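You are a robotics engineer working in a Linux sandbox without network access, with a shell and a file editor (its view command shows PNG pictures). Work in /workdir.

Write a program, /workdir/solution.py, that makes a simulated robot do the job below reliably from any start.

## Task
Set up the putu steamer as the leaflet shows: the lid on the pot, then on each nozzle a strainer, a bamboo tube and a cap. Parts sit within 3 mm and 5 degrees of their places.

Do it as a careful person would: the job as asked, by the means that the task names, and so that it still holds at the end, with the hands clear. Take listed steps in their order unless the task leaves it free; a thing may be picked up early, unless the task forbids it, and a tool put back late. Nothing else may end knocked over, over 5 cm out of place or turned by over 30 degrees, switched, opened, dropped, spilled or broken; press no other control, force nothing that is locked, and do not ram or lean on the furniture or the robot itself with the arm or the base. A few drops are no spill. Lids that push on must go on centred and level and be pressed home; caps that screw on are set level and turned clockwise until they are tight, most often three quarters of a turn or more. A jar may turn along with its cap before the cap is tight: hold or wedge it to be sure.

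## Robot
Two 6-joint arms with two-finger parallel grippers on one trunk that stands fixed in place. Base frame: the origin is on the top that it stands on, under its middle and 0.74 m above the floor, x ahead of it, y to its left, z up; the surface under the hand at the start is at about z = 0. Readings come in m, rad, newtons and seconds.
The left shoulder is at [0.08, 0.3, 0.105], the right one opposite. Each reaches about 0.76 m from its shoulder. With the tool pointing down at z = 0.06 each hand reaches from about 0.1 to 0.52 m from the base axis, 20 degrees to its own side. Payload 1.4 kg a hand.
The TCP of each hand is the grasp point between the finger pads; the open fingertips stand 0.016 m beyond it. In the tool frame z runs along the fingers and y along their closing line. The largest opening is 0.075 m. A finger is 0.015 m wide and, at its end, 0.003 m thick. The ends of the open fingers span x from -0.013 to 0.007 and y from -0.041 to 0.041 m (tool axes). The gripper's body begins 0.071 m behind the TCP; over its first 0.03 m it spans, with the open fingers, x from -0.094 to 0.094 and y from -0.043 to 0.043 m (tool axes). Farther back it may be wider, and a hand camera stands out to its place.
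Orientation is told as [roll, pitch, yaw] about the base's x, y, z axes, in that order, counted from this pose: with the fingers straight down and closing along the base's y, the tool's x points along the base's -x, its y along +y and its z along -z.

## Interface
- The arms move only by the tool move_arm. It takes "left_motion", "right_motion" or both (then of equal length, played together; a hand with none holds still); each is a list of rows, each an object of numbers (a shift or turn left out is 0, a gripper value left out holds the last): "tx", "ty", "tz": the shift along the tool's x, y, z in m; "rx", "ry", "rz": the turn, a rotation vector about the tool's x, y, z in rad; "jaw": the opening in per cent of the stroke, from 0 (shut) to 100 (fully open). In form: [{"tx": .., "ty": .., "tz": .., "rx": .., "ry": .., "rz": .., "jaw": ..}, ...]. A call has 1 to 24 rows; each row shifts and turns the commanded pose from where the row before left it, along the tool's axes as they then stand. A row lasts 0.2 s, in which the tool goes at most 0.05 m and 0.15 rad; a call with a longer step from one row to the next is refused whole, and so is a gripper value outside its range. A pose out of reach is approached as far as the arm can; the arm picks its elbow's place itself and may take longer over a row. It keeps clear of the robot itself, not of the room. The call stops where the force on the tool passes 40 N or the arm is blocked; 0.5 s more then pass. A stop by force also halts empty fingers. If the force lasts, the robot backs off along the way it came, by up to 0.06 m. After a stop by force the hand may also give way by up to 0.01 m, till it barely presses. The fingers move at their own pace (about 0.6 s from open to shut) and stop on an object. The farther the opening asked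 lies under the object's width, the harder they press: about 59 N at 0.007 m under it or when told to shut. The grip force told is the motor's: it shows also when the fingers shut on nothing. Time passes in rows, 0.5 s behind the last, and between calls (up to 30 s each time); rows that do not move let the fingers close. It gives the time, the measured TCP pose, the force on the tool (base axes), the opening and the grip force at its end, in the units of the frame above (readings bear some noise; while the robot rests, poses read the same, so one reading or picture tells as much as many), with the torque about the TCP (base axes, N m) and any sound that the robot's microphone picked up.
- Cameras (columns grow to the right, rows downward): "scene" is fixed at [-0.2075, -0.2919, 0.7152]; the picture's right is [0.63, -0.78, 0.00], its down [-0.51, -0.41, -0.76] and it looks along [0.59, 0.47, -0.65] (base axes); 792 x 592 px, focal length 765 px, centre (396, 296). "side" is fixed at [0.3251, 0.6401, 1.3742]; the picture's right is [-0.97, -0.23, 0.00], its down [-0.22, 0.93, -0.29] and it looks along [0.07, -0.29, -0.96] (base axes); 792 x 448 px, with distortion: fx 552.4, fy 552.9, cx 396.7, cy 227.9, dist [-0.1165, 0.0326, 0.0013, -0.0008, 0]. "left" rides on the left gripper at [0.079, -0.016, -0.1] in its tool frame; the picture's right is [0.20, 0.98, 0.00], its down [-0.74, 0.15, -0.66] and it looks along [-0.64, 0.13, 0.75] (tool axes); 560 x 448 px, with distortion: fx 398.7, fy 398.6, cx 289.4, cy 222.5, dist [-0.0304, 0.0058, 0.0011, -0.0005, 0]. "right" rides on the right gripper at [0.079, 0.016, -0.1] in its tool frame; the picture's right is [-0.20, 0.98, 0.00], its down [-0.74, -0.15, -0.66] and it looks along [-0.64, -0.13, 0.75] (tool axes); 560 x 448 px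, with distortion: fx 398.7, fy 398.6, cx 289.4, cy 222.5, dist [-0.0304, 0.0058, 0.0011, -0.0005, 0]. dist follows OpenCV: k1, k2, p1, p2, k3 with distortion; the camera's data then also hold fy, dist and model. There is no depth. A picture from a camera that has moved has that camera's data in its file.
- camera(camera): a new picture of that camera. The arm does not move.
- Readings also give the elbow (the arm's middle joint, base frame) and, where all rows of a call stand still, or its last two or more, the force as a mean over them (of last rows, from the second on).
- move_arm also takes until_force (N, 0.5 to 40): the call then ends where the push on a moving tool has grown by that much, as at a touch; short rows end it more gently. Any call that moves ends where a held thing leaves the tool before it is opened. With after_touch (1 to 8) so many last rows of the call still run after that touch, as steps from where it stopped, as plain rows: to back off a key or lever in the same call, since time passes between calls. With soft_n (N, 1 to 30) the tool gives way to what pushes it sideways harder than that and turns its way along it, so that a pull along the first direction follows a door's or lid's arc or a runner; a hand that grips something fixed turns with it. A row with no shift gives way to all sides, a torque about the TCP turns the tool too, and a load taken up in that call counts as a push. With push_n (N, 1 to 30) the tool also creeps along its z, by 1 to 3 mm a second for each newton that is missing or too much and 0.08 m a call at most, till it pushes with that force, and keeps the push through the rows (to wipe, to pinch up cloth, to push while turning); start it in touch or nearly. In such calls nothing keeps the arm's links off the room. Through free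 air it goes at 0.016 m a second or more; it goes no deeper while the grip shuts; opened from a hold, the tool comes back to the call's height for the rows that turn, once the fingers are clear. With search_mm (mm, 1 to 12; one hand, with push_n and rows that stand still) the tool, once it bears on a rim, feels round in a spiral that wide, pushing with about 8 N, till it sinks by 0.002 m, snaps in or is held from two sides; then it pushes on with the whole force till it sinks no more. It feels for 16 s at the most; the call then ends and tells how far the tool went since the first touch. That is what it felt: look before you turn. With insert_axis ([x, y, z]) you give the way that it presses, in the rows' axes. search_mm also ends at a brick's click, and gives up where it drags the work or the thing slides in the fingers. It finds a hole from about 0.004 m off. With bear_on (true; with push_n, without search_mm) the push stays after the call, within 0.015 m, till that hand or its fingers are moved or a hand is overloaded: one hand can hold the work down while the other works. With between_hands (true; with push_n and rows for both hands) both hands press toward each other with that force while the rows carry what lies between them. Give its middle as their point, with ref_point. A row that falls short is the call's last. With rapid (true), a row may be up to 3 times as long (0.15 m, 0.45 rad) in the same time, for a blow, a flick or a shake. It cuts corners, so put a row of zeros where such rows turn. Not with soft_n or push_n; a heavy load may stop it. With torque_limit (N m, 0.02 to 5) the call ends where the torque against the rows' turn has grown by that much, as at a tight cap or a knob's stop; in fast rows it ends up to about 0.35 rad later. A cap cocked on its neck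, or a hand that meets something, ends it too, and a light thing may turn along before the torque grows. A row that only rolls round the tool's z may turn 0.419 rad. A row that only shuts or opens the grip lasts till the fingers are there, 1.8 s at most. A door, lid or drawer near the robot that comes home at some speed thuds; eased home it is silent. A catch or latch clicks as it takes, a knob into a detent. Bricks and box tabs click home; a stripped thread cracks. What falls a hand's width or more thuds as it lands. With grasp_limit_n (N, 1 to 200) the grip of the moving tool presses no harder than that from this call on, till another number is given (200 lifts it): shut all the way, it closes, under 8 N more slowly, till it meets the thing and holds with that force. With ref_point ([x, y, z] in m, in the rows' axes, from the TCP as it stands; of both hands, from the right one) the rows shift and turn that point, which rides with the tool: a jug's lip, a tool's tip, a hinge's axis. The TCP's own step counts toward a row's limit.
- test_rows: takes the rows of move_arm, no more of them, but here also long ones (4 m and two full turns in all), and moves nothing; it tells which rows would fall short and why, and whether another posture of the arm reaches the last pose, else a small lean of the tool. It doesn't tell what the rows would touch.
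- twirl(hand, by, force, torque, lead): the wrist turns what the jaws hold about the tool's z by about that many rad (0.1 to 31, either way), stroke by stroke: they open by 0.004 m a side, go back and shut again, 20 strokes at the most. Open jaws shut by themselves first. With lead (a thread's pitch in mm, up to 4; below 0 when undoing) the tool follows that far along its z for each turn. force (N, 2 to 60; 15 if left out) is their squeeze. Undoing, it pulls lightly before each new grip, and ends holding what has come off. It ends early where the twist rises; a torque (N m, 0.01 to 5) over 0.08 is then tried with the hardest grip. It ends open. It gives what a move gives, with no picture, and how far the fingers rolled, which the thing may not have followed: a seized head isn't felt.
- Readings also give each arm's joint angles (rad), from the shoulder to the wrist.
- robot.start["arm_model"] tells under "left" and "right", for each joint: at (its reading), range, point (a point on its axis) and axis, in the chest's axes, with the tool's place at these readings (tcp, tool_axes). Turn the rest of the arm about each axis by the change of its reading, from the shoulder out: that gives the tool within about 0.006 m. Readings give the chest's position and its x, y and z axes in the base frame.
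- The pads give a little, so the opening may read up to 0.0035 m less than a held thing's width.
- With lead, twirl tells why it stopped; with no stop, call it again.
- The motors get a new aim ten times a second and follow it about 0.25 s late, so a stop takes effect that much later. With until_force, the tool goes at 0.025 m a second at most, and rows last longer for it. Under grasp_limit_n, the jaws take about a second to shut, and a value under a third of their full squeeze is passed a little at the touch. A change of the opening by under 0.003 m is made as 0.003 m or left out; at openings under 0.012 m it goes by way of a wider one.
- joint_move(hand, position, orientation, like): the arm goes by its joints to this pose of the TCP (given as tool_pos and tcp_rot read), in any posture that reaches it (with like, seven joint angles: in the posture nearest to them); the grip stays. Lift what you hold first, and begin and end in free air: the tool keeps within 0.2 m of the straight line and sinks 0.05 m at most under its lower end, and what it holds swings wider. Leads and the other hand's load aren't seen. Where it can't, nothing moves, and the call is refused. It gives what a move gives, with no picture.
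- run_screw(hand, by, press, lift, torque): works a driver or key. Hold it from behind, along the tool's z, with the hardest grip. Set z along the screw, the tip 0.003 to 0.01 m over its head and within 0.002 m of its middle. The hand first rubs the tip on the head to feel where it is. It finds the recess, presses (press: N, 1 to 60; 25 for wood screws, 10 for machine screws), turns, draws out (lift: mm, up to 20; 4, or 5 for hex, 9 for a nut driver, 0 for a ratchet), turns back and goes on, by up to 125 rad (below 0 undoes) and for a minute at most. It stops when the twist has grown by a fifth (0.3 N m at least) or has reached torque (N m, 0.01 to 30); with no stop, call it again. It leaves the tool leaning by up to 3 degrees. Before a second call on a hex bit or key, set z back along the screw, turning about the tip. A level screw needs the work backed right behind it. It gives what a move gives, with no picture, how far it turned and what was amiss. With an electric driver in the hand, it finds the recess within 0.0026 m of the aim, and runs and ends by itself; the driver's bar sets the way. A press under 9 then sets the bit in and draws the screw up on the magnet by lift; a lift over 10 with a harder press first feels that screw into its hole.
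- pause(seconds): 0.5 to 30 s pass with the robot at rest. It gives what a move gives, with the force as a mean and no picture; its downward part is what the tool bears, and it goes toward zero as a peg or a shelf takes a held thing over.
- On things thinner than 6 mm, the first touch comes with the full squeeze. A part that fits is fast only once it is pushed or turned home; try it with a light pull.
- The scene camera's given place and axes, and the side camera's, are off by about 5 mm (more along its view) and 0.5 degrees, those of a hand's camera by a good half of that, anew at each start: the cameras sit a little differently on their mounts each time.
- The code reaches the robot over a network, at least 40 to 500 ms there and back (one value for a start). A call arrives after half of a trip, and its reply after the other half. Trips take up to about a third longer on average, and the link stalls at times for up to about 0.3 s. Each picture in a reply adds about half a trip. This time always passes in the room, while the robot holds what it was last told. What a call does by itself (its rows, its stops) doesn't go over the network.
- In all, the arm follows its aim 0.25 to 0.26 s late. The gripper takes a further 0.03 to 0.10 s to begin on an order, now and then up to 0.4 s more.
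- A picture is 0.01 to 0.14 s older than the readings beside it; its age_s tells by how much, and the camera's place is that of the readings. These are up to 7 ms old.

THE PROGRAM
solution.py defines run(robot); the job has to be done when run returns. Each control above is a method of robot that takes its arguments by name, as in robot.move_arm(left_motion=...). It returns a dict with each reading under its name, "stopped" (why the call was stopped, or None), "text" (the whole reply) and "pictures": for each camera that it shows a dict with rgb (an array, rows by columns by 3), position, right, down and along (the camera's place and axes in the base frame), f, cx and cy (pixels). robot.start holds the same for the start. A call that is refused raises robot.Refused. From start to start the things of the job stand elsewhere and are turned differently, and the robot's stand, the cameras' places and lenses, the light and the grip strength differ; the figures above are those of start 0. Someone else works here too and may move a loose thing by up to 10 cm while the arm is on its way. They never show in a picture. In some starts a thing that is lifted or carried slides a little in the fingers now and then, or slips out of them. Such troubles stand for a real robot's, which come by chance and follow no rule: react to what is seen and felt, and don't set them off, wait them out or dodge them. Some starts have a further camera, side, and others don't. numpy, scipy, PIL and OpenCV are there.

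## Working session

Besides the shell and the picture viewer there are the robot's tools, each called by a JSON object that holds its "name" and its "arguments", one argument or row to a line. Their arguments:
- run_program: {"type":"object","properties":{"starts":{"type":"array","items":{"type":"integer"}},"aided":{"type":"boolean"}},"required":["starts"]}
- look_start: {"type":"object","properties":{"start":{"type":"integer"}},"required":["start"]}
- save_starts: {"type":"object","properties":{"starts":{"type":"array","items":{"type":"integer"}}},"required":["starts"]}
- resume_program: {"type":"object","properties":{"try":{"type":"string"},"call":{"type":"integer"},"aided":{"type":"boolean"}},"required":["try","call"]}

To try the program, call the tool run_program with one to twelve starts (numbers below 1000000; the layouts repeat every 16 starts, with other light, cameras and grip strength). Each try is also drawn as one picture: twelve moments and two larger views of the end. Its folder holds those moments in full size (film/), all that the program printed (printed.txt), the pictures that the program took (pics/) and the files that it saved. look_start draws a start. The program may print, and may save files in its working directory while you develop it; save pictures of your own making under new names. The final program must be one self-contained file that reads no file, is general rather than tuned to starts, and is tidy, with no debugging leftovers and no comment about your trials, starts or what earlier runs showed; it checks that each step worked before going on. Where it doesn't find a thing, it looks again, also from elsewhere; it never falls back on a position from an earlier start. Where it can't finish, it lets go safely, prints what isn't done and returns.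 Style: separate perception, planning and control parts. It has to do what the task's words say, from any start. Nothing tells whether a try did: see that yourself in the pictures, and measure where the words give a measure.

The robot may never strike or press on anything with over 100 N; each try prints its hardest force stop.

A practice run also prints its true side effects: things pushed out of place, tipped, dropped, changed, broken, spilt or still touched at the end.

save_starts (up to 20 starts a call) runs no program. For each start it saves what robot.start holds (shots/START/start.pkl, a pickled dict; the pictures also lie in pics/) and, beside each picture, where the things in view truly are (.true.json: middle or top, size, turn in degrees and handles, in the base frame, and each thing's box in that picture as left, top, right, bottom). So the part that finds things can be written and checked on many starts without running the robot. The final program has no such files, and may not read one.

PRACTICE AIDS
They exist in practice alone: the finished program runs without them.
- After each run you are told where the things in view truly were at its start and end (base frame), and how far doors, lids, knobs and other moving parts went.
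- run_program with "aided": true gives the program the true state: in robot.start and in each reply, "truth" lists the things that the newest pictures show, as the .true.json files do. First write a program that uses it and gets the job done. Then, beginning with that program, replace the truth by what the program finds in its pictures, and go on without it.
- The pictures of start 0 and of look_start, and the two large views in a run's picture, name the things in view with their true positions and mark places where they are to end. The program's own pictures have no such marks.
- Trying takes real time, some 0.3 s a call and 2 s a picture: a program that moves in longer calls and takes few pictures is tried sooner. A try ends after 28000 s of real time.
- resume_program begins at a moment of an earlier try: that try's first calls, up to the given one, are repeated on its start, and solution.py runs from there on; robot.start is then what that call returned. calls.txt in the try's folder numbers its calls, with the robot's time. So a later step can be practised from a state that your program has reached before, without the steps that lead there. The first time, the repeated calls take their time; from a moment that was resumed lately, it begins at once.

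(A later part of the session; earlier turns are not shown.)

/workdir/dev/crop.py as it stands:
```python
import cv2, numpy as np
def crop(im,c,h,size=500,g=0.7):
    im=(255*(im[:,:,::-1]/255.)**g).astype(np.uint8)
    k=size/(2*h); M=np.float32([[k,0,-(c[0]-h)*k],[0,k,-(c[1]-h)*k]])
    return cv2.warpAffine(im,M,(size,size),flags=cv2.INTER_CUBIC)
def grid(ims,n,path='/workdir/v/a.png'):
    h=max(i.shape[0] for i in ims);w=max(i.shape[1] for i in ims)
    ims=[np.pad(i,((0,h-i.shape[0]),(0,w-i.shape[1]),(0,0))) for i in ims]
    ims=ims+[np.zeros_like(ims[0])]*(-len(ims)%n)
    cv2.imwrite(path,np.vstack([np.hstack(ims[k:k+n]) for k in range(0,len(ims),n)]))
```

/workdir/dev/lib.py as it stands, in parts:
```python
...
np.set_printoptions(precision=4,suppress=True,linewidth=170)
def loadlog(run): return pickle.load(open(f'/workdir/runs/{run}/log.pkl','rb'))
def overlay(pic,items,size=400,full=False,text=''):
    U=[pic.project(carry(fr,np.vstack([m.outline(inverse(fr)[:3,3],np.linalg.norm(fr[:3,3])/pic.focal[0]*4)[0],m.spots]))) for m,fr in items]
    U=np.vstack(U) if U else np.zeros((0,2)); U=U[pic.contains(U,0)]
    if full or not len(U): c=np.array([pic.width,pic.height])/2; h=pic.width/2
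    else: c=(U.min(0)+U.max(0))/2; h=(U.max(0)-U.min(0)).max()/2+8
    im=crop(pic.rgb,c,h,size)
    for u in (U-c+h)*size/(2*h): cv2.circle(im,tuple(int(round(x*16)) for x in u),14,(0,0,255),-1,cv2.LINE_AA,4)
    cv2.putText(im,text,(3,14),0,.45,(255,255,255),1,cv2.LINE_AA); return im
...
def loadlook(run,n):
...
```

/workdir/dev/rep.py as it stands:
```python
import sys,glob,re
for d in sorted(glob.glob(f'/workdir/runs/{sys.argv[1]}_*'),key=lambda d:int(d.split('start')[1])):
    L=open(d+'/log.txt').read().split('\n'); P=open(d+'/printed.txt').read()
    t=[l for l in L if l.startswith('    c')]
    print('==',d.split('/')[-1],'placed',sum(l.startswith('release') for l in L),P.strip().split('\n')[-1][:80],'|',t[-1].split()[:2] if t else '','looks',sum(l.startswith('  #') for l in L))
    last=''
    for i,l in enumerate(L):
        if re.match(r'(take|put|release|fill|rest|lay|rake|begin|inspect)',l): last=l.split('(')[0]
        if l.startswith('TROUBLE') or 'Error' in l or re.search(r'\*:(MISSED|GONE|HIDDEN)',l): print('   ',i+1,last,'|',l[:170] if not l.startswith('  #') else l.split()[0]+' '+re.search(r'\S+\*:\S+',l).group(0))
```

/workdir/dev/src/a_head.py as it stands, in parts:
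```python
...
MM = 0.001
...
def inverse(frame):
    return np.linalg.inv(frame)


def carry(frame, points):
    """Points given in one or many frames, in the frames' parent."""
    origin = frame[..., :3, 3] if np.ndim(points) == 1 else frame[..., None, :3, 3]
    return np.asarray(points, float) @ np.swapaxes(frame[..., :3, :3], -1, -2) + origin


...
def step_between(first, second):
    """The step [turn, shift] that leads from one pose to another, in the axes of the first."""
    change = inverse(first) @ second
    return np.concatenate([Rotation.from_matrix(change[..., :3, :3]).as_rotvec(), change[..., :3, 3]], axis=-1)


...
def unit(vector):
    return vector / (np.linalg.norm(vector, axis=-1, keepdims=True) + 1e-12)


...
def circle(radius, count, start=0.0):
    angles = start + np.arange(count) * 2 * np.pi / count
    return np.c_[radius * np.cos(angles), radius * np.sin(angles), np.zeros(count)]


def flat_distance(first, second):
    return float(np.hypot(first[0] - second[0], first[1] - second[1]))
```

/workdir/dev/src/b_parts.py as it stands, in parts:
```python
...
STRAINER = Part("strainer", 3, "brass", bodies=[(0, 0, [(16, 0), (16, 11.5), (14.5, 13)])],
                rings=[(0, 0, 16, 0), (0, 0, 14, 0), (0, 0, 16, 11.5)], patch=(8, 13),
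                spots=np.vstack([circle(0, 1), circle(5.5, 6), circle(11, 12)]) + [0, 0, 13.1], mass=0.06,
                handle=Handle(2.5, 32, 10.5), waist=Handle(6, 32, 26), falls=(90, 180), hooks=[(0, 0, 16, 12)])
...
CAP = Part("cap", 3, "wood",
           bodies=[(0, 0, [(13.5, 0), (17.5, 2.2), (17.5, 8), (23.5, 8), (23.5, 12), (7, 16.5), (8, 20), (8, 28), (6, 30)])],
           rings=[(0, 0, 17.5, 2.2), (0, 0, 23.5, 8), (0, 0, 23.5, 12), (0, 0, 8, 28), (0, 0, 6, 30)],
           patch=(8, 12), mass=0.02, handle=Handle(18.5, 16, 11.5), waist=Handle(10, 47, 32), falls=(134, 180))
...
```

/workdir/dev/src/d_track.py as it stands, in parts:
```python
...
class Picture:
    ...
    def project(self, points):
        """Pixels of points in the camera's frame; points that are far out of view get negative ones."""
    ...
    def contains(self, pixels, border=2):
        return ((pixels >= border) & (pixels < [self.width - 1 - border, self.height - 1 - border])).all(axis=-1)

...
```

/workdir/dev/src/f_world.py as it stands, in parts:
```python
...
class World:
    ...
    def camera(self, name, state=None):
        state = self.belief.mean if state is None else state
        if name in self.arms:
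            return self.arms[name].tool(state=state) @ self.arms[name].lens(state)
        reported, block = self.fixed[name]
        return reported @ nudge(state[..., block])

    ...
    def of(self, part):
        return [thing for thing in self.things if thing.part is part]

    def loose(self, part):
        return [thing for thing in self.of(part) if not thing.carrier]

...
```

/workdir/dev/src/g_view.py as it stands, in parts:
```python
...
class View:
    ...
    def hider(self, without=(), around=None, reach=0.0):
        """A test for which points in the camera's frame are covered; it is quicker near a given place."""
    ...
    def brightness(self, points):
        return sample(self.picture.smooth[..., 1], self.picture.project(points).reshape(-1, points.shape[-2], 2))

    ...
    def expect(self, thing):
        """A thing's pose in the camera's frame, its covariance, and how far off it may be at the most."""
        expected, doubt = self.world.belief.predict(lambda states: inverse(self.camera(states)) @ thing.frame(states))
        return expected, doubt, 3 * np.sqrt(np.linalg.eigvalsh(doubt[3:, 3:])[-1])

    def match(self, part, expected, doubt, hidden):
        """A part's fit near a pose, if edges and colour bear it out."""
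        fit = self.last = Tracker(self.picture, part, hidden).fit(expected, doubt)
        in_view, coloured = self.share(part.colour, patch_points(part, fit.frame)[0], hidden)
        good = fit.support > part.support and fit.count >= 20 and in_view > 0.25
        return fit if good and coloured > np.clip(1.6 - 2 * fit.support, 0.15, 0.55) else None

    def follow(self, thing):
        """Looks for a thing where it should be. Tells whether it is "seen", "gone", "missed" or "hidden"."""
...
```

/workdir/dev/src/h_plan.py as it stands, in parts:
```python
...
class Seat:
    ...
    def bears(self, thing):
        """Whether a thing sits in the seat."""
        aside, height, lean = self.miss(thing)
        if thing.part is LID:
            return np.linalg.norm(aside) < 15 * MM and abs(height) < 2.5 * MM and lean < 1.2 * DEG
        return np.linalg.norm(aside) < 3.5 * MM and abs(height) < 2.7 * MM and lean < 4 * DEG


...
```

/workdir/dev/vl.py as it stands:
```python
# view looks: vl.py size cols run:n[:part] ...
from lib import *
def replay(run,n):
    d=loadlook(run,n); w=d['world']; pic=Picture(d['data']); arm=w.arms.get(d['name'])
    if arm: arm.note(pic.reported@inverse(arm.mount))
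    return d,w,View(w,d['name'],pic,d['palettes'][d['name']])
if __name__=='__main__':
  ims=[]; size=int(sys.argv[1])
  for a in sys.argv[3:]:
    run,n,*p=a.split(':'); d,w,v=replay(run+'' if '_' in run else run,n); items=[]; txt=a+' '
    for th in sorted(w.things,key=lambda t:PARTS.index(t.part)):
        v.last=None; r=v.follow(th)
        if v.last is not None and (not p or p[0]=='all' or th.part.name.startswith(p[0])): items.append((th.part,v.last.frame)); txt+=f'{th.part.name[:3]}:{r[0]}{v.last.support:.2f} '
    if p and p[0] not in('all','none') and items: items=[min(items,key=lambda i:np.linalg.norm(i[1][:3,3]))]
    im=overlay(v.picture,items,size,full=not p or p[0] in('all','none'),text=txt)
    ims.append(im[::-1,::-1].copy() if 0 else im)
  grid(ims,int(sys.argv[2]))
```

{"name": "run_program", "arguments": {
  "starts": [16,18,20],
  "aided": true
}}

```text
start 16: the program ran to its end; ended at 534 s after 317 calls; force stops 0; side effects: none; picture: runs/013_start16/film.png
truly, at the start (base frame, m): putu pot middle [0.366, 0.125, 0.038], turned -50.0 degrees; nozzle lid middle [0.602, 0.298, 0.019], turned -137.0 degrees; brass strainer middle [0.419, 0.329, 0.007], turned -87.0 degrees; bamboo tube middle [0.281, 0.294, 0.04], turned 68.0 degrees; wooden cap middle [0.199, 0.242, 0.015], turned 131.0 degrees; brass strainer middle [0.443, 0.421, 0.007], turned 110.0 degrees; bamboo tube middle [0.457, -0.025, 0.04], turned 98.0 degrees; wooden cap middle [0.352, -0.198, 0.015], turned 115.0 degrees; brass strainer middle [0.547, 0.448, 0.007], turned 150.0 degrees; bamboo tube middle [0.171, -0.041, 0.04], turned -98.0 degrees; wooden cap middle [0.237, -0.108, 0.015], turned -82.0 degrees; steamer leaflet middle [0.647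, -0.081, 0.133], turned -139.0 degrees
truly, at the end (base frame, m): putu pot middle [0.366, 0.125, 0.038], turned -50.0 degrees; nozzle lid middle [0.366, 0.125, 0.086], turned -175.0 degrees; bamboo tube middle [0.417, 0.161, 0.118], turned 32.0 degrees; wooden cap middle [0.311, 0.151, 0.165], turned -157.0 degrees; bamboo tube middle [0.31, 0.151, 0.118], turned 86.0 degrees; wooden cap middle [0.418, 0.161, 0.165], turned 162.0 degrees; bamboo tube middle [0.372, 0.063, 0.118], turned -61.0 degrees; wooden cap middle [0.372, 0.062, 0.165], turned -47.0 degrees; steamer leaflet middle [0.647, -0.081, 0.133], turned -139.0 degrees
Setback: the held thing left the tool (test)
Setback: the held thing left the tool (test)
Setback: the held thing left the tool (test)
The steamer is set up.

start 18: the program ran to its end; ended at 924 s after 546 calls; force stops 0; side effects: none; picture: runs/013_start18/film.png
truly, at the start (base frame, m): putu pot middle [0.409, 0.199, 0.038], turned -135.0 degrees; nozzle lid middle [0.665, 0.38, 0.019], turned -127.0 degrees; brass strainer middle [0.276, 0.343, 0.007], turned 125.0 degrees; bamboo tube middle [0.312, 0.026, 0.04], turned -7.0 degrees; wooden cap middle [0.153, 0.175, 0.015], turned 106.0 degrees; brass strainer middle [0.502, 0.322, 0.007], turned 18.0 degrees; bamboo tube middle [0.23, 0.067, 0.04], turned 85.0 degrees; wooden cap middle [0.459, -0.136, 0.015], turned 66.0 degrees; brass strainer middle [0.587, 0.549, 0.007], turned -55.0 degrees; bamboo tube middle [0.408, -0.017, 0.04], turned 172.0 degrees; wooden cap middle [0.271, 0.134, 0.015], turned -42.0 degrees; steamer leaflet middle [0.694, 0.04, 0.133], turned -132.0 degrees
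truly, at the end (base frame, m): putu pot middle [0.409, 0.199, 0.038], turned -135.0 degrees; nozzle lid middle [0.409, 0.2, 0.086], turned -150.0 degrees; bamboo tube middle [0.441, 0.146, 0.118], turned 152.0 degrees; wooden cap middle [0.442, 0.146, 0.165], turned 70.0 degrees; brass strainer middle [0.44, 0.253, 0.097], turned 18.0 degrees; bamboo tube middle [0.44, 0.254, 0.118], turned 121.0 degrees; wooden cap middle [0.535, 0.156, 0.015], turned 78.0 degrees; bamboo tube middle [0.347, 0.199, 0.118], turned 82.0 degrees; wooden cap middle [0.348, 0.199, 0.165], turned -30.0 degrees
Setback: the held thing left the tool (test)
Setback: the strainer isn't where it was
Setback: stopped in row 8 (left hand): the held thing left the tool; the commanded pose is now the measured one
Setback: the held thing left the tool (test)
Setback: the held thing left the tool (test)
Setback: the cap isn't where it was
Setback: the cap isn't where it was
Setback: no cap can be reached
Setback: the cap isn't where it was
Setback: the cap isn't where it was
Setback: no cap can be reached
Setback: no cap can be reached
Setback: no cap can be reached
Setback: no cap can be reached
Setback: no cap can be reached
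Setback: no cap can be reached
Setback: no cap can be reached
Setback: no cap can be reached
Setback: no cap can be reached
Setback: no cap can be reached
Setback: no cap can be reached
Not in place: 1 of 3 caps.

start 20: the program ran to its end; ended at 3744 s after 2072 calls; force stops 0; side effects: none; picture: runs/013_start20/film.png
truly, at the start (base frame, m): putu pot middle [0.356, 0.316, 0.038], turned 141.0 degrees; nozzle lid middle [0.643, 0.386, 0.019], turned -57.0 degrees; brass strainer middle [0.455, 0.097, 0.007], turned 109.0 degrees; bamboo tube middle [0.347, -0.112, 0.04], turned -170.0 degrees; wooden cap middle [0.269, 0.09, 0.015], turned 109.0 degrees; brass strainer middle [0.536, 0.154, 0.007], turned 155.0 degrees; bamboo tube middle [0.48, 0.197, 0.04], turned -48.0 degrees; wooden cap middle [0.344, 0.048, 0.015], turned -138.0 degrees; brass strainer middle [0.439, 0.47, 0.007], turned 120.0 degrees; bamboo tube middle [0.121, 0.082, 0.04], turned -64.0 degrees; wooden cap middle [0.248, -0.008, 0.015], turned -133.0 degrees; steamer leaflet middle [0.673, 0.044, 0.133], turned -137.0 degrees
truly, at the end (base frame, m): putu pot middle [0.356, 0.316, 0.038], turned 141.0 degrees; nozzle lid middle [0.355, 0.316, 0.086], turned -66.0 degrees; brass strainer middle [0.305, 0.353, 0.097], turned 146.0 degrees; bamboo tube middle [0.347, -0.112, 0.04], turned -170.0 degrees; wooden cap middle [0.269, 0.09, 0.015], turned 109.0 degrees; brass strainer middle [0.412, 0.342, 0.097], turned 135.0 degrees; bamboo tube middle [0.48, 0.197, 0.04], turned -48.0 degrees; wooden cap middle [0.344, 0.048, 0.015], turned -138.0 degrees; brass strainer middle [0.393, 0.122, 0.007], turned 27.0 degrees; bamboo tube middle [0.121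, 0.082, 0.04], turned -64.0 degrees; wooden cap middle [0.248, -0.008, 0.015], turned -133.0 degrees
Setback: the held thing left the tool (test)
Setback: the strainer doesn't go into its seat
Setback: the strainer doesn't go into its seat
Setback: the strainer doesn't go into its seat
Setback: the strainer doesn't go into its seat
Setback: the strainer doesn't go into its seat
Setback: the strainer doesn't go into its seat
Setback: the strainer doesn't go into its seat
Setback: the strainer doesn't go into its seat
Setback: the strainer doesn't go into its seat
Setback: the strainer doesn't go into its seat
Setback: the strainer doesn't go into its seat
Setback: the strainer doesn't go into its seat
Setback: the strainer doesn't go into its seat
Setback: the strainer doesn't go into its seat
Setback: the strainer doesn't go into its seat
Setback: the strainer can't be put down there as it lies in the fingers
Setback: the strainer doesn't go into its seat
Setback: the strainer doesn't go into its seat
Setback: the strainer doesn't go into its seat
Setback: the strainer doesn't go into its seat
Setback: the strainer doesn't go into its seat
Setback: the strainer doesn't go into its seat
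Setback: the strainer doesn't go into its seat
Setback: the strainer doesn't go into its seat
Setback: the strainer doesn't go into its seat
Setback: the strainer doesn't go into its seat
Setback: the strainer doesn't go into its seat
Setback: the strainer doesn't go into its seat
Setback: the strainer doesn't go into its seat
Setback: the strainer doesn't go into its seat
Setback: the strainer doesn't go into its seat
Not in place: 1 of 3 strainers, 3 of 3 tubes, 3 of 3 caps.
```

```bash
cd /workdir/dev; python rep.py 013 | cut -c1-170 | head -50; grep -n -A26 -m1 "INJECTED" ../runs/013_start20/log.txt | cut -c1-230
```

```text
== 013_start16 placed 9 The steamer is set up. | ['c315', '533s'] looks 131
    85 put strainer[0.537 0.451 0.027] seat0  | TROUBLE the held thing left the tool (test)
    212 put tube[0.162 -0.039 0.022] seat0  | TROUBLE the held thing left the tool (test)
    300 put cap[0.228 -0.107 0.018] seat0  | TROUBLE the held thing left the tool (test)
== 013_start18 placed 9 Not in place: 1 of 3 caps. | ['c546', '924s'] looks 263
    85 put strainer[0.277 0.337 0.023] seat0  | TROUBLE the held thing left the tool (test)
    161 take strainer[0.280 0.333 -0.001]  | TROUBLE the strainer isn't where it was
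    213 put tube[0.310 0.020 0.019] seat0  | TROUBLE stopped in row 8 (left hand): the held thing left the tool; the commanded pose is now the measured one
    244 put tube[0.408 -0.023 0.022] seat0  | TROUBLE the held thing left the tool (test)
    456 put cap[0.450 -0.145 0.020] seat0  | TROUBLE the held thing left the tool (test)
    523 take cap[0.267 0.129 -0.000]  | TROUBLE the cap isn't where it was
    538 take cap[0.267 0.129 -0.000]  | TROUBLE the cap isn't where it was
    548 fill cap  | TROUBLE no cap can be reached
    563 take cap[0.267 0.130 -0.000]  | TROUBLE the cap isn't where it was
    578 take cap[0.267 0.130 -0.000]  | TROUBLE the cap isn't where it was
    588 fill cap  | TROUBLE no cap can be reached
    644 fill cap  | TROUBLE no cap can be reached
    654 fill cap  | TROUBLE no cap can be reached
    663 fill cap  | TROUBLE no cap can be reached
    672 fill cap  | TROUBLE no cap can be reached
    681 fill cap  | TROUBLE no cap can be reached
    690 fill cap  | TROUBLE no cap can be reached
    699 fill cap  | TROUBLE no cap can be reached
    708 fill cap  | TROUBLE no cap can be reached
    717 fill cap  | TROUBLE no cap can be reached
    726 fill cap  | TROUBLE no cap can be reached
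== 013_start20 placed 3 Not in place: 1 of 3 strainers, 3 of 3 tubes, 3 of 3 caps. | ['c2072', '3744s'] looks 750
    87 put strainer[0.430 0.475 0.020] seat0  | TROUBLE the held thing left the tool (test)
    154 put strainer[0.506 0.541 0.026] seat0  | TROUBLE the strainer doesn't go into its seat
    225 put strainer[0.512 0.381 0.021] seat2  | TROUBLE the strainer doesn't go into its seat
    294 put strainer[0.224 0.191 0.024] seat2  | TROUBLE the strainer doesn't go into its seat
    401 put strainer[0.227 0.193 0.024] seat0  | TROUBLE the strainer doesn't go into its seat
    478 put strainer[0.511 0.382 0.023] seat0  | TROUBLE the strainer doesn't go into its seat
    553 put strainer[0.512 0.384 0.024] seat2  | TROUBLE the strainer doesn't go into its seat
    619 put strainer[0.224 0.190 0.024] seat2  | TROUBLE the strainer doesn't go into its seat
    718 put strainer[0.223 0.192 0.023] seat0  | TROUBLE the strainer doesn't go into its seat
    788 put strainer[0.513 0.384 0.026] seat0  | TROUBLE the strainer doesn't go into its seat
    860 put strainer[0.511 0.386 0.023] seat2  | TROUBLE the strainer doesn't go into its seat
    944 put strainer[0.224 0.190 0.024] seat2  | TROUBLE the strainer doesn't go into its seat
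    1040 put strainer[0.221 0.190 0.023] seat0  | TROUBLE the strainer doesn't go into its seat
    1109 put strainer[0.514 0.382 0.024] seat0  | TROUBLE the strainer doesn't go into its seat
    1189 put strainer[0.514 0.381 0.027] seat2  | TROUBLE the strainer doesn't go into its seat
    1270 put strainer[0.223 0.193 0.023] seat2  | TROUBLE the strainer doesn't go into its seat
    1313 put strainer[0.453 0.133 0.018] seat2  | TROUBLE the strainer can't be put down there as it lies in the fingers
    1445 put strainer[0.180 0.202 0.023] seat2  | TROUBLE the strainer doesn't go into its seat
    1523 put strainer[0.222 0.194 0.024] seat2  | TROUBLE the strainer doesn't go into its seat
    1613 put strainer[0.187 0.200 0.024] seat2  | #456 str*:MISSED0.89x80[-14
    1616 put strainer[0.187 0.200 0.024] seat2  | TROUBLE the strainer doesn't go into its seat
    1690 put strainer[0.225 0.194 0.023] seat2  | TROUBLE the strainer doesn't go into its seat
    1782 put strainer[0.186 0.201 0.022] seat2  | TROUBLE the strainer doesn't go into its seat
85:INJECTED DROP strainer
86-    c70 120s l m18 at[398.9 346.6 132.8] t10 err F[-0 0 1] gap0.0 the held thing left the tool (test)
87-TROUBLE the held thing left the tool (test)
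88-recover (cpu 29)
89-    c71 121s l m1 at[398.9 346.5 132.8] t10 err F[0 -0 -0] gap43.7 
90-suspect_seats strainer[0.404 0.348 0.114] (cpu 29)
91-    c72 123s l m10 at[393.6 346.1 187.8] t11 err F[-1 -0 -1] gap43.7 
92-  #38 left c73 0.5s tub:0.82 str:GONE0.56 NEW:str[0.51 0.54 0.00] DEL:str[0.40 0.35 0.09]
93-  #39 scene c74 0.4s lid:0.76 tub:0.80 tub:0.77 tub:0.76 cap:0.76 cap:0.78 cap:0.70 str:0.92 str:0.89
94-  #40 side c75 0.3s lid:0.83 tub:0.68 tub:0.67 tub:0.70 cap:0.76 cap:0.66 cap:0.76
95-fill strainer (cpu 30)
96-  #41 scene c76 0.3s lid:0.77 tub:0.80 tub:0.77 tub:0.77 cap:0.81 cap:0.76 cap:0.71 str:0.92 str:0.89
97-  #42 side c77 0.3s tub:0.71 tub:0.69 tub:0.75 cap:0.76 cap:0.63 cap:0.75
98-take strainer[0.506 0.541 0.000] (cpu 33)
99-    c78 129s l j0 at[393.6 346.6 187.7] t10 err F[-2 -0 -1] gap43.7 
100-    c79 132s l m14 at[499.0 535.9 52.0] t15 err[-0.0 -1.2 1.4] F[-1 -1 -1] gap55.7 
101-  #43 left c80 0.2s str:0.91
102-    c81 134s l m4 at[497.3 536.4 47.2] t15 err[-0.2 -0.9 -3.7] F[-5 -3 -1] gap55.7 
103-    c82 136s l m7 at[502.4 539.1 28.8] t15 err[1.2 0.1 5.5] F[-0 -1 0] gap55.7 
104-  #44 left c83 0.2s str:0.79
105-    c84 138s l m5 at[502.0 539.0 23.5] t15 err[0.9 0.3 3.3] F[0 -0 1] gap55.7 
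106-    c85 140s l m4 at[500.4 538.3 18.6] t15 err[-0.7 -0.4 -1.8] F[1 0 1] gap55.7 
107-    c86 141s l m4 at[500.3 538.5 18.7] t15 err[-0.8 -0.2 -1.7] F[0 -1 1] gap55.7 
108-    c87 143s l m1 at[500.5 538.7 20.5] t15 err[-0.6 -0.0 0.1] F[5 4 1] gap29.4 
109-    c88 145s l m7 at[501.0 538.9 45.3] t15 err[0.7 0.3 -0.2] F[-1 -1 0] gap29.4 
110-  #45 left c89 0.2s str*:0.94[-10 5 1]t180
111-put strainer[0.506 0.541 0.026] seat0 (cpu 34)
```

```bash
cd /workdir/dev; sed -n 76,84p ../runs/013_start20/log.txt | cut -c1-200; python - <<'E'
from lib import *
for n in (37,38,39,43,44,45):
    d=loadlook('013.20',n); print(n,[(t['name'],t['centre'],t.get('tilt')) for t in d['truth'] if 'strainer' in t['name']])
E
python vl.py 450 3 013.20:43:str 013.20:44:str 013.20:45:str
```

```text
    c61 103s l m4 at[424.5 471.9 50.6] t10 err[0.2 -0.6 0.4] F[-1 -0 0] gap56.3 
    c62 105s l m7 at[427.4 474.0 26.0] t11 err[0.6 0.2 2.9] F[-0 1 1] gap56.3 
  #36 left c63 0.2s str:0.90s19[-9 5 -0]
    c64 107s l m4 at[426.9 473.5 21.8] t10 err[0.2 -0.0 1.9] F[-1 -0 0] gap56.3 
    c65 108s l m4 at[426.3 472.7 19.6] t10 err[-0.4 -0.8 -0.5] F[-1 -1 -0] gap56.3 
    c66 110s l m1 at[426.4 472.9 19.7] t10 err[-0.3 -0.6 -0.4] F[-1 0 0] gap31.4 
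    c67 112s l m7 at[426.0 472.8 39.6] t9 err[-0.5 -0.2 -5.2] F[1 0 -0] gap31.4 
  #37 left c68 0.2s str*:0.84s19[-8 5 1]t1
put strainer[0.430 0.475 0.020] seat0 (cpu 28)
37 [('brass strainer', [0.455, 0.097, 0.007], 0), ('brass strainer', [0.536, 0.154, 0.007], 0), ('brass strainer', [0.438, 0.47, 0.026], 1)]
38 []
39 []
43 []
44 []
45 [('brass strainer', [0.455, 0.097, 0.007], 0), ('brass strainer', [0.536, 0.154, 0.007], 0), ('brass strainer', [0.516, 0.536, 0.032], 180)]
```

View /workdir/v/a.png

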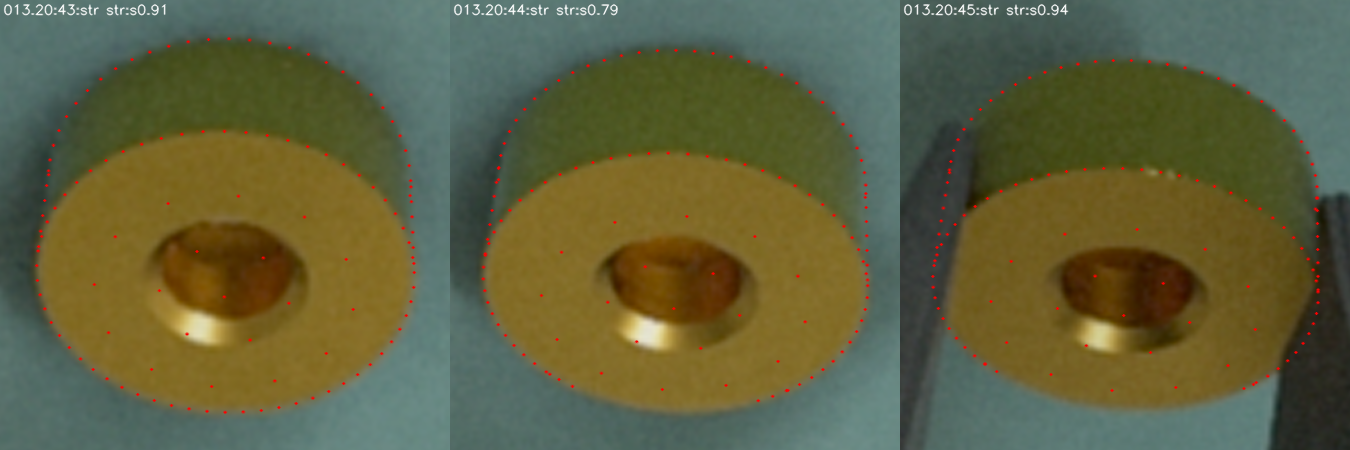

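```bash
cd /workdir/dev; du -sh ../runs; df -h /workdir | tail -1; cat > /tmp/r5.py <<'E'
import sys,re; sys.path.insert(0,'/workdir/dev')
from lib import *
from vl import replay
rows=[]
runs=[d.split('/')[-1].replace('_start','.') for d in sorted(glob.glob('/workdir/runs/01[0-3]*'))][int(sys.argv[1])::2]
for run in runs:
    L=open('/workdir/runs/'+run.replace('.','_start')+'/log.txt').read().split('\n')
    ns=[m.group(1) for l in L for m in [re.match(r'  #(\d+) (left|right).* str\*?:\d',l)] if m]
    for n in ns[:45]:
        try: d,w,v=replay(run,n)
        except Exception as e: continue
        for th in w.of(STRAINER):
            if w.bears(th) or th.fallen: continue
            if v.follow(th)!='seen': continue
            f=v.fits[th]; mid=carry(f.frame,STRAINER.spots[0]); rad=16*MM*v.picture.focal[0]/mid[2]; el=unit(inverse(f.frame)[:3,3]-STRAINER.spots[0])[2]
            h=v.hider([th]); pts=carry(f.frame,STRAINER.spots); vis=(v.picture.contains(v.picture.project(pts))&~h(pts)).mean()
            b=lambda r:v.brightness(carry(f.frame,circle(r*MM,12)+[0,0,.013])).ravel()
            down=run=='013.20' and int(n)>38 and not th.seat and flat_distance(th.position,[.455,.097])>.03 and flat_distance(th.position,[.536,.154])>.03 and f.spots==0
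            rows.append((run,n,rad,el,vis,f.spots,np.median(b(3))/np.median(b(9)),down))
pickle.dump(rows,open(f'/tmp/r5_{sys.argv[1]}.pkl','wb'))
E
(python /tmp/r5.py 0 & python /tmp/r5.py 1; wait); python - <<'E'
import pickle,numpy as np
R=pickle.load(open('/tmp/r5_0.pkl','rb'))+pickle.load(open('/tmp/r5_1.pkl','rb'))
up=[r for r in R if not r[7]]; dn=[r for r in R if r[7]]
for lo,hi in ((0,15),(15,20),(20,25),(25,30),(30,40),(40,100)):
    a=[r for r in up if lo<=r[2]<hi and r[4]>.8 and r[3]>.45]; d=[r for r in dn if lo<=r[2]<hi and r[4]>.8 and r[3]>.45]
    print(lo,hi,len(a),'spots',np.mean([r[5]>0 for r in a]).round(2),'centre',np.percentile([r[6] for r in a],[0,5,50]).round(2),'| down',len(d),np.percentile([r[6] for r in d],[0,50,100]).round(2) if d else '')
print([(r[0],r[1],round(r[2]),round(r[3],2),round(r[4],2),round(float(r[6]),2)) for r in up if r[2]>25 and r[4]>.8 and not r[5]])
E
```

```text
7.4G	../runs
/dev/vda        252G  9.1G   73G  12% /
0 15 9 spots 0.0 centre [0.96 0.96 0.97] | down 0 
15 20 28 spots 0.0 centre [0.92 0.92 0.97] | down 0 
20 25 50 spots 1.0 centre [0.95 0.97 0.99] | down 0 
25 30 24 spots 1.0 centre [0.92 0.97 1.  ] | down 0 
30 40 38 spots 1.0 centre [0.82 0.95 1.  ] | down 0 
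40 100 328 spots 1.0 centre [0.86 0.94 1.04] | down 39 [0.39 0.63 0.92]
[('010.11', '90', 32, np.float64(0.14), np.float64(0.89), 1.0), ('011.10', '81', 47, np.float64(0.28), np.float64(1.0), 1.06), ('011.10', '117', 25, np.float64(0.14), np.float64(1.0), 1.06), ('012.10', '103', 25, np.float64(0.14), np.float64(1.0), 1.04), ('010.12', '57', 27, np.float64(0.25), np.float64(1.0), 0.94), ('011.14', '61', 28, np.float64(0.26), np.float64(0.89), 0.98), ('012.1', '73', 45, np.float64(0.23), np.float64(1.0), 0.98), ('012.1', '74', 45, np.float64(0.22), np.float64(1.0), 0.99), ('012.1', '75', 45, np.float64(0.22), np.float64(1.0), 1.02), ('012.1', '76', 45, np.float64(0.22), np.float64(1.0), 0.99), ('012.1', '77', 45, np.float64(0.19), np.float64(1.0), 1.01), ('012.1', '78', 45, np.float64(0.19), np.float64(1.0), 1.01), ('012.1', '79', 45, np.float64(0.2), np.float64(1.0), 1.02), ('012.1', '80', 45, np.float64(0.19), np.float64(1.0), 1.03), ('012.1', '81', 45, np.float64(0.19), np.float64(1.0), 1.02), ('012.1', '82', 41, np.float64(0.28), np.float64(1.0), 0.95), ('012.1', '86', 46, np.float64(0.15), np.float64(1.0), 1.04), ('012.1', '87', 46, np.float64(0.12), np.float64(1.0), 1.04), ('012.1', '88', 45, np.float64(0.12), np.float64(1.0), 1.09), ('012.1', '89', 45, np.float64(0.13), np.float64(1.0), 1.09), ('012.1', '90', 44, np.float64(0.11), np.float64(1.0), 1.05), ('012.1', '91', 45, np.float64(0.12), np.float64(1.0), 1.07), ('012.1', '92', 38, np.float64(0.2), np.float64(1.0), 0.96), ('012.1', '92', 41, np.float64(0.25), np.float64(1.0), 0.96), ('012.1', '115', 45, np.float64(0.17), np.float64(1.0), 1.0), ('012.1', '116', 46, np.float64(0.13), np.float64(1.0), 1.04), ('012.1', '117', 30, np.float64(0.18), np.float64(1.0), 0.99), ('012.1', '117', 47, np.float64(0.15), np.float64(1.0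), 1.08), ('012.1', '118', 30, np.float64(0.12), np.float64(1.0), 0.98), ('012.1', '118', 47, np.float64(0.15), np.float64(1.0), 1.09), ('012.1', '119', 31, np.float64(0.08), np.float64(1.0), 1.01), ('012.1', '119', 46, np.float64(0.11), np.float64(1.0), 1.05), ('012.1', '120', 46, np.float64(0.1), np.float64(1.0), 0.98), ('012.1', '121', 46, np.float64(0.06), np.float64(1.0), 1.05), ('012.1', '122', 30, np.float64(0.1), np.float64(1.0), 0.97), ('012.1', '122', 46, np.float64(0.08), np.float64(1.0), 1.02), ('012.1', '123', 30, np.float64(0.09), np.float64(1.0), 0.98), ('012.1', '123', 46, np.float64(0.09), np.float64(1.0), 1.0), ('012.1', '124', 30, np.float64(0.09), np.float64(1.0), 0.97), ('012.1', '124', 46, np.float64(0.08), np.float64(1.0), 0.99)]/tmp/r5.py:19: RuntimeWarning: invalid value encountered in scalar divide
  rows.append((run,n,rad,el,vis,f.spots,np.median(b(3))/np.median(b(9)),down))
/tmp/r5.py:19: RuntimeWarning: invalid value encountered in scalar divide
  rows.append((run,n,rad,el,vis,f.spots,np.median(b(3))/np.median(b(9)),down))
```

```bash
cd /workdir/dev; sed -n '205,232p;455,470p;515,548p' ../runs/013_start18/log.txt | cut -c1-240
```

```text
  #75 left c155 0.2s tub:0.72[-0 -6 0] tub:0.57x18[0 -6 0]
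    c156 249s l m4 at[306.9 23.6 65.4] t25 err[-1.0 -0.4 1.6] F[0 1 1] gap69.9 
    c157 250s l m4 at[307.4 23.3 63.1] t25 err[-0.5 -0.7 -0.7] F[-1 -1 0] gap69.9 
    c158 252s l m1 at[307.1 23.1 61.4] t25 err[-0.8 -0.9 -2.4] F[-0 0 -1] gap43.9 
    c159 254s l m7 at[306.9 22.9 80.4] t24 err[-0.3 -0.2 -6.1] F[1 1 -0] gap43.9 
  #76 left c160 0.3s tub*:0.69[0 -5 1]t1
put tube[0.310 0.020 0.019] seat0 (cpu 52)
    c161 258s l m21 at[366.3 53.8 145.3] t28 err F[0 -0 1] gap9.9 stopped in row 8 (left hand): the held thing left the tool; the commanded pose is now the measured one
TROUBLE stopped in row 8 (left hand): the held thing left the tool; the commanded pose is now the measured one
recover (cpu 53)
    c162 259s l m1 at[366.4 53.8 145.3] t28 err F[-1 -0 0] gap57.7 
suspect_seats tube[0.371 0.050 0.084] (cpu 53)
    c163 262s l m10 at[356.1 62.6 197.0] t28 err F[0 1 -0] gap57.7 
  #77 left c164 0.4s tub:0.69[0 -7 0] cap:0.70[0 -8 -1] str:0.83s17[0 -6 0]
  #78 scene c165 1.0s tub:0.82[-0 -5 0] tub:0.84[0 -6 0] cap:0.87[-0 -5 -0] cap:0.77[-0 -7 -1] cap:0.82[-0 -4 -0] str:0.80[1 -6 -0] str:0.91[1 -5 0] NEW:tub[0.34 -0.02 0.00]L90[-1 -4 0]t90
  #79 side c166 0.3s lid:0.90[0 -6 -0] cap:0.74[-0 -5 -0] str:0.75[-0 -6 0] str:0.79[1 -6 -0] str:0.84[1 -5 0]
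    c167 265s l j0 at[355.8 61.5 197.0] t28 err F[0 0 -0] gap57.7 
    c168 268s l m13 at[225.8 62.6 141.1] t3 err[1.6 -0.4 0.1] F[1 -1 1] gap74.6 
  #80 left c169 0.8s lid:HIDDEN0.71 tub:0.64[-0 -5 0] tub:0.67[0 -6 0] cap:0.82[-0 -5 -0] str:HIDDEN0.93
    c170 273s l m13 at[249.8 68.6 141.0] t2 err[0.2 1.0 0.3] F[-1 1 -0] gap74.6 
  #81 left c171 1.3s lid:HIDDEN0.69 tub:0.70[-0 -5 0] tub:0.63[0 -6 0] cap:0.81x16[-0 -5 -0] cap:0.74[-1 -7 -1] NEW:tub[0.34 -0.02 -0.00]L90[-0 -6 0]t90 DEL:tub[0.34 -0.02 0.00]
fill tube (cpu 58)
  #82 scene c172 0.2s lid:0.96[0 -6 -0] tub:0.86[-0 -5 0] tub:0.86[0 -6 0] tub:0.88[-0 -6 -0]t90 cap:0.86[-0 -5 -0] cap:0.71[-1 -7 -0] cap:0.79[-0 -4 -0]
  #83 side c173 0.3s lid:0.89[0 -6 -0] tub:0.69[0 -6 0] cap:0.77[-0 -5 -0] cap:0.70[-0 -7 -0] str:0.63[-0 -6 0] str:0.89[1 -6 -0] str:0.79[1 -5 0]
take tube[0.408 -0.023 0.000] (cpu 60)
    c174 278s l m1 at[249.7 68.9 141.6] t2 err[0.1 0.7 0.4] F[-1 1 -1] gap69.7 
    c175 280s l m10 at[394.8 -10.5 117.8] t24 err[-1.5 0.4 0.4] F[-2 1 -0] gap69.7 
  #84 left c176 0.2s tub:0.72[-0 -6 0] cap:0.80[-0 -7 -0]
    c358 602s r m16 at[437.4 97.8 221.0] t53 err F[2 2 1] gap0.0 the held thing left the tool (test)
TROUBLE the held thing left the tool (test)
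recover (cpu 102)
    c359 603s r m1 at[437.1 97.9 220.6] t53 err F[1 0 1] gap28.1 
suspect_seats cap[0.446 0.106 0.189] (cpu 102)
  #148 right c360 0.3s tub:0.78[-3 -6 0] cap:GONE0.34 DEL:cap[0.44 0.14 0.15]
  #149 scene c361 0.6s lid:0.94[-3 -6 -0] tub:0.83[-3 -6 0] tub:0.84[-4 -6 0]t180 tub:0.71[-3 -6 0] cap:0.82[-4 -5 -0] cap:0.80[-4 -3 -0]
  #150 side c362 0.9s lid:0.99[-3 -6 -0] tub:0.57x15[-4 -6 0]t180 cap:0.72[-4 -5 -0] NEW:cap[0.53 0.15 -0.00]L134[-3 -4 -0]
    c363 607s r j0 at[437.8 96.2 217.8] t53 err F[1 1 1] gap28.1 
    c364 609s r m10 at[380.7 22.4 185.6] t31 err[-0.5 1.7 -2.6] F[1 1 1] gap74.4 
  #151 right c365 0.7s lid:0.78[-3 -6 -0] tub:0.81x34[-3 -6 0] tub:0.78[-4 -6 0]t180 tub:0.91[-2 -5 0] NEW:cap[0.53 0.15 -0.00][-3 -7 -0] DEL:cap[0.53 0.15 -0.00]
fill cap (cpu 106)
  #152 scene c366 0.4s lid:0.94[-3 -6 -0] tub:0.83[-3 -6 0] tub:0.75[-2 -5 0] cap:0.82[-4 -5 -0] cap:0.80[-4 -3 -0]
  #153 side c367 0.2s lid:0.99[-3 -6 -0] tub:0.47x15[-3 -6 0] tub:0.63[-4 -6 0]t180 cap:0.71[-4 -5 -0] cap:0.51[-3 -7 0]
take cap[0.149 0.172 -0.000] (cpu 107)
    c368 614s r m1 at[379.6 22.3 185.6] t31 err[-1.1 0.7 -2.4] F[0 1 1] gap39.8 
  #164 scene c403 0.3s lid:0.93[-3 -6 -0] tub:0.85[-2 -7 0] tub:0.76[-2 -6 0] cap:0.81[-4 -5 -0]
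  #165 side c404 0.3s lid:0.99[-3 -6 -0] cap:0.70[-4 -5 -0] cap:0.85[-4 -6 0] cap:0.50[-3 -7 0]
take cap[0.267 0.129 -0.000] (cpu 112)
    c405 667s r m13 at[248.1 115.6 68.5] t50 err[0.2 0.4 2.9] F[0 -1 0] gap39.8 
  #166 right c406 0.3s tub:0.96[-2 -6 0] cap:0.70[-4 -5 -0]
    c407 669s r m4 at[248.3 115.3 68.1] t50 err[0.4 0.2 2.6] F[0 -2 0] gap39.8 
    c408 672s r m7 at[258.9 125.3 40.4] t50 err[-0.8 1.4 3.3] F[-0 0 0] gap39.8 
  #167 right c409 0.5s tub:0.92[-2 -6 0] cap:MISSED0.52x70 cap:MISSED0.53x51
TROUBLE the cap isn't where it was
recover (cpu 113)
    c410 675s r m11 at[238.9 109.0 89.3] t50 err[0.8 -0.3 -4.3] F[-0 -1 -0] gap39.8 
  #168 right c411 0.4s lid:HIDDEN0.76 tub:0.94[-2 -5 0] cap:0.82[-4 -5 -0]
  #169 scene c412 0.3s lid:0.95[-3 -6 -0] tub:0.85[-3 -6 0] tub:0.82[-4 -6 0]t180 tub:0.76[-2 -5 0] cap:0.83[-3 -6 0] cap:0.74[-3 -7 0]
  #170 side c413 0.2s lid:1.00[-3 -6 -0] tub:0.46[-3 -6 0] cap:0.67[-4 -5 -0] cap:0.88[-3 -5 0] cap:0.48[-3 -7 0]
fill cap (cpu 114)
  #171 scene c414 0.3s lid:0.95[-3 -6 -0] tub:0.86[-3 -6 0] tub:0.77[-4 -6 0]t180 tub:0.74[-2 -5 -0] cap:0.83[-3 -5 0] cap:0.72[-3 -7 0]
  #172 side c415 0.3s lid:1.00[-3 -6 -0] tub:0.46x17[-3 -6 0] cap:0.67[-4 -5 -0] cap:0.91[-3 -5 0] cap:0.49[-3 -7 0]
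take cap[0.267 0.129 -0.000] (cpu 115)
    c416 679s r m5 at[246.3 116.3 68.7] t50 err[-1.1 0.9 3.1] F[-0 -1 1] gap39.8 
  #173 right c417 0.2s tub:0.95[-3 -5 -0] cap:0.68[-4 -5 -0]
    c418 681s r m4 at[246.1 116.4 67.5] t50 err[-1.6 1.2 2.1] F[0 2 0] gap39.8 
    c419 683s r m7 at[259.7 123.7 40.4] t50 err[-0.5 0.2 3.6] F[-1 -0 1] gap39.8 
  #174 right c420 0.5s tub:0.94[-3 -5 -0] cap:MISSED0.52x59 cap:MISSED0.52x47
TROUBLE the cap isn't where it was
recover (cpu 116)
    c421 687s r m11 at[240.0 106.9 88.4] t50 err[0.6 -0.9 -5.1] F[0 1 0] gap39.8 
  #175 right c422 0.2s lid:0.74[-3 -6 -0] tub:0.91[-3 -5 0] cap:0.82[-3 -4 -0]
  #176 scene c423 0.3s lid:0.95[-3 -6 -0] tub:0.88[-3 -6 0] tub:0.79[-4 -5 0]t180 tub:0.76[-3 -5 0] cap:0.83[-3 -5 0] cap:0.70[-3 -7 0]
  #177 side c424 0.2s lid:1.00[-3 -6 -0] cap:0.66[-3 -4 -0] cap:0.88[-3 -5 0] cap:0.46[-3 -6 0]
fill cap (cpu 117)
  #178 scene c425 0.2s lid:0.95[-3 -6 -0] tub:0.84[-3 -6 0] tub:0.75[-4 -5 0]t180 tub:0.76[-3 -5 0] cap:0.84[-3 -5 0] cap:0.72[-3 -6 0]
  #179 side c426 0.3s lid:1.00[-3 -5 -0] tub:0.53x17[-3 -5 0] cap:0.67[-4 -4 -0] cap:0.86[-4 -5 0] cap:0.48[-4 -6 0]
relay_plan (cpu 119)
TROUBLE no cap can be reached
```

```bash
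cd /workdir/dev; python vl.py 500 3 013.18:166:none 013.18:167:all 013.18:151:none 013.18:178:none 013.18:179:none 013.18:174:all
```

```text
(no output)
```

View /workdir/v/a.png

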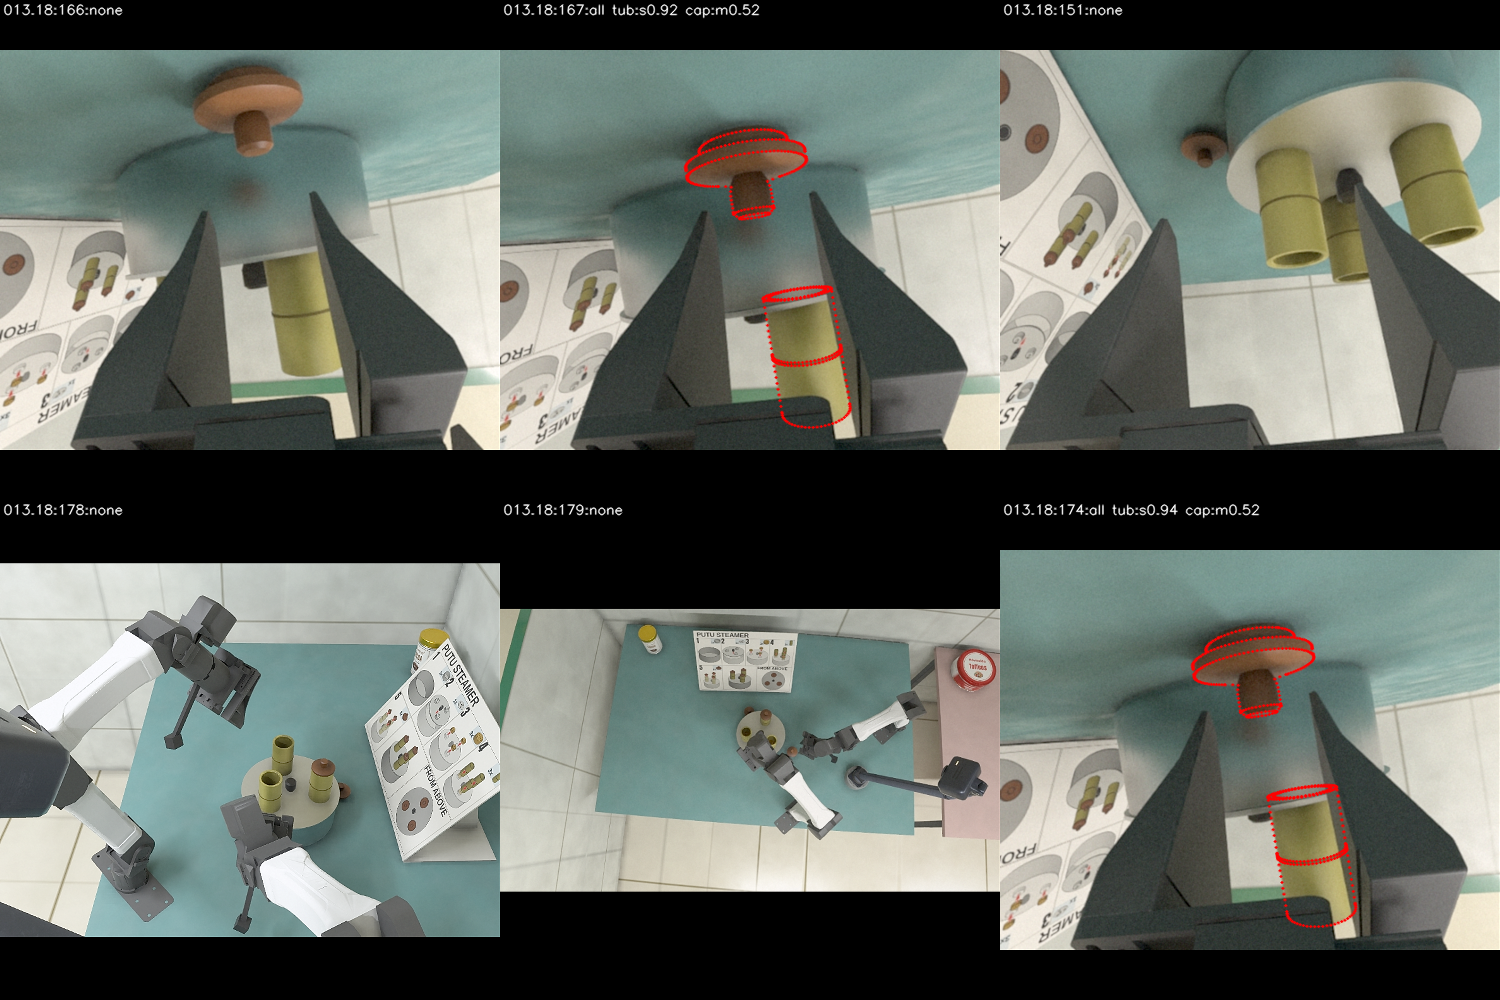

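```bash
cd /workdir/dev; cat > /tmp/r6.py <<'E'
import sys; sys.path.insert(0,'/workdir/dev')
from lib import *
from vl import replay
ims=[]
for run,n in (('013.18',167),('013.18',166)):
    d,w,v=replay(run,n); th=min(w.loose(CAP),key=lambda t:flat_distance(t.position,v.camera()[:3,3]))
    e,db,sc=v.expect(th); v.follow(th); f=v.last
    print(step_between(e,f.frame)*[57,57,57,1e3,1e3,1e3],np.sqrt(np.diag(db))*[57,57,57,1e3,1e3,1e3])
    ims+= [overlay(v.picture,[(CAP,f.frame)],700,text='fit')]
grid(ims,2)
E
python /tmp/r6.py
```

```text
[ 1.1226 -1.8451 -0.2833  2.8271 -0.6374  0.7313] [0.1938 0.1562 0.3066 1.2656 0.9111 0.8489]
[ 0.5996 -0.8685 -0.0047  0.0307  0.1041  0.5565] [0.2026 0.1757 0.3112 1.3464 1.0095 0.923 ]
```

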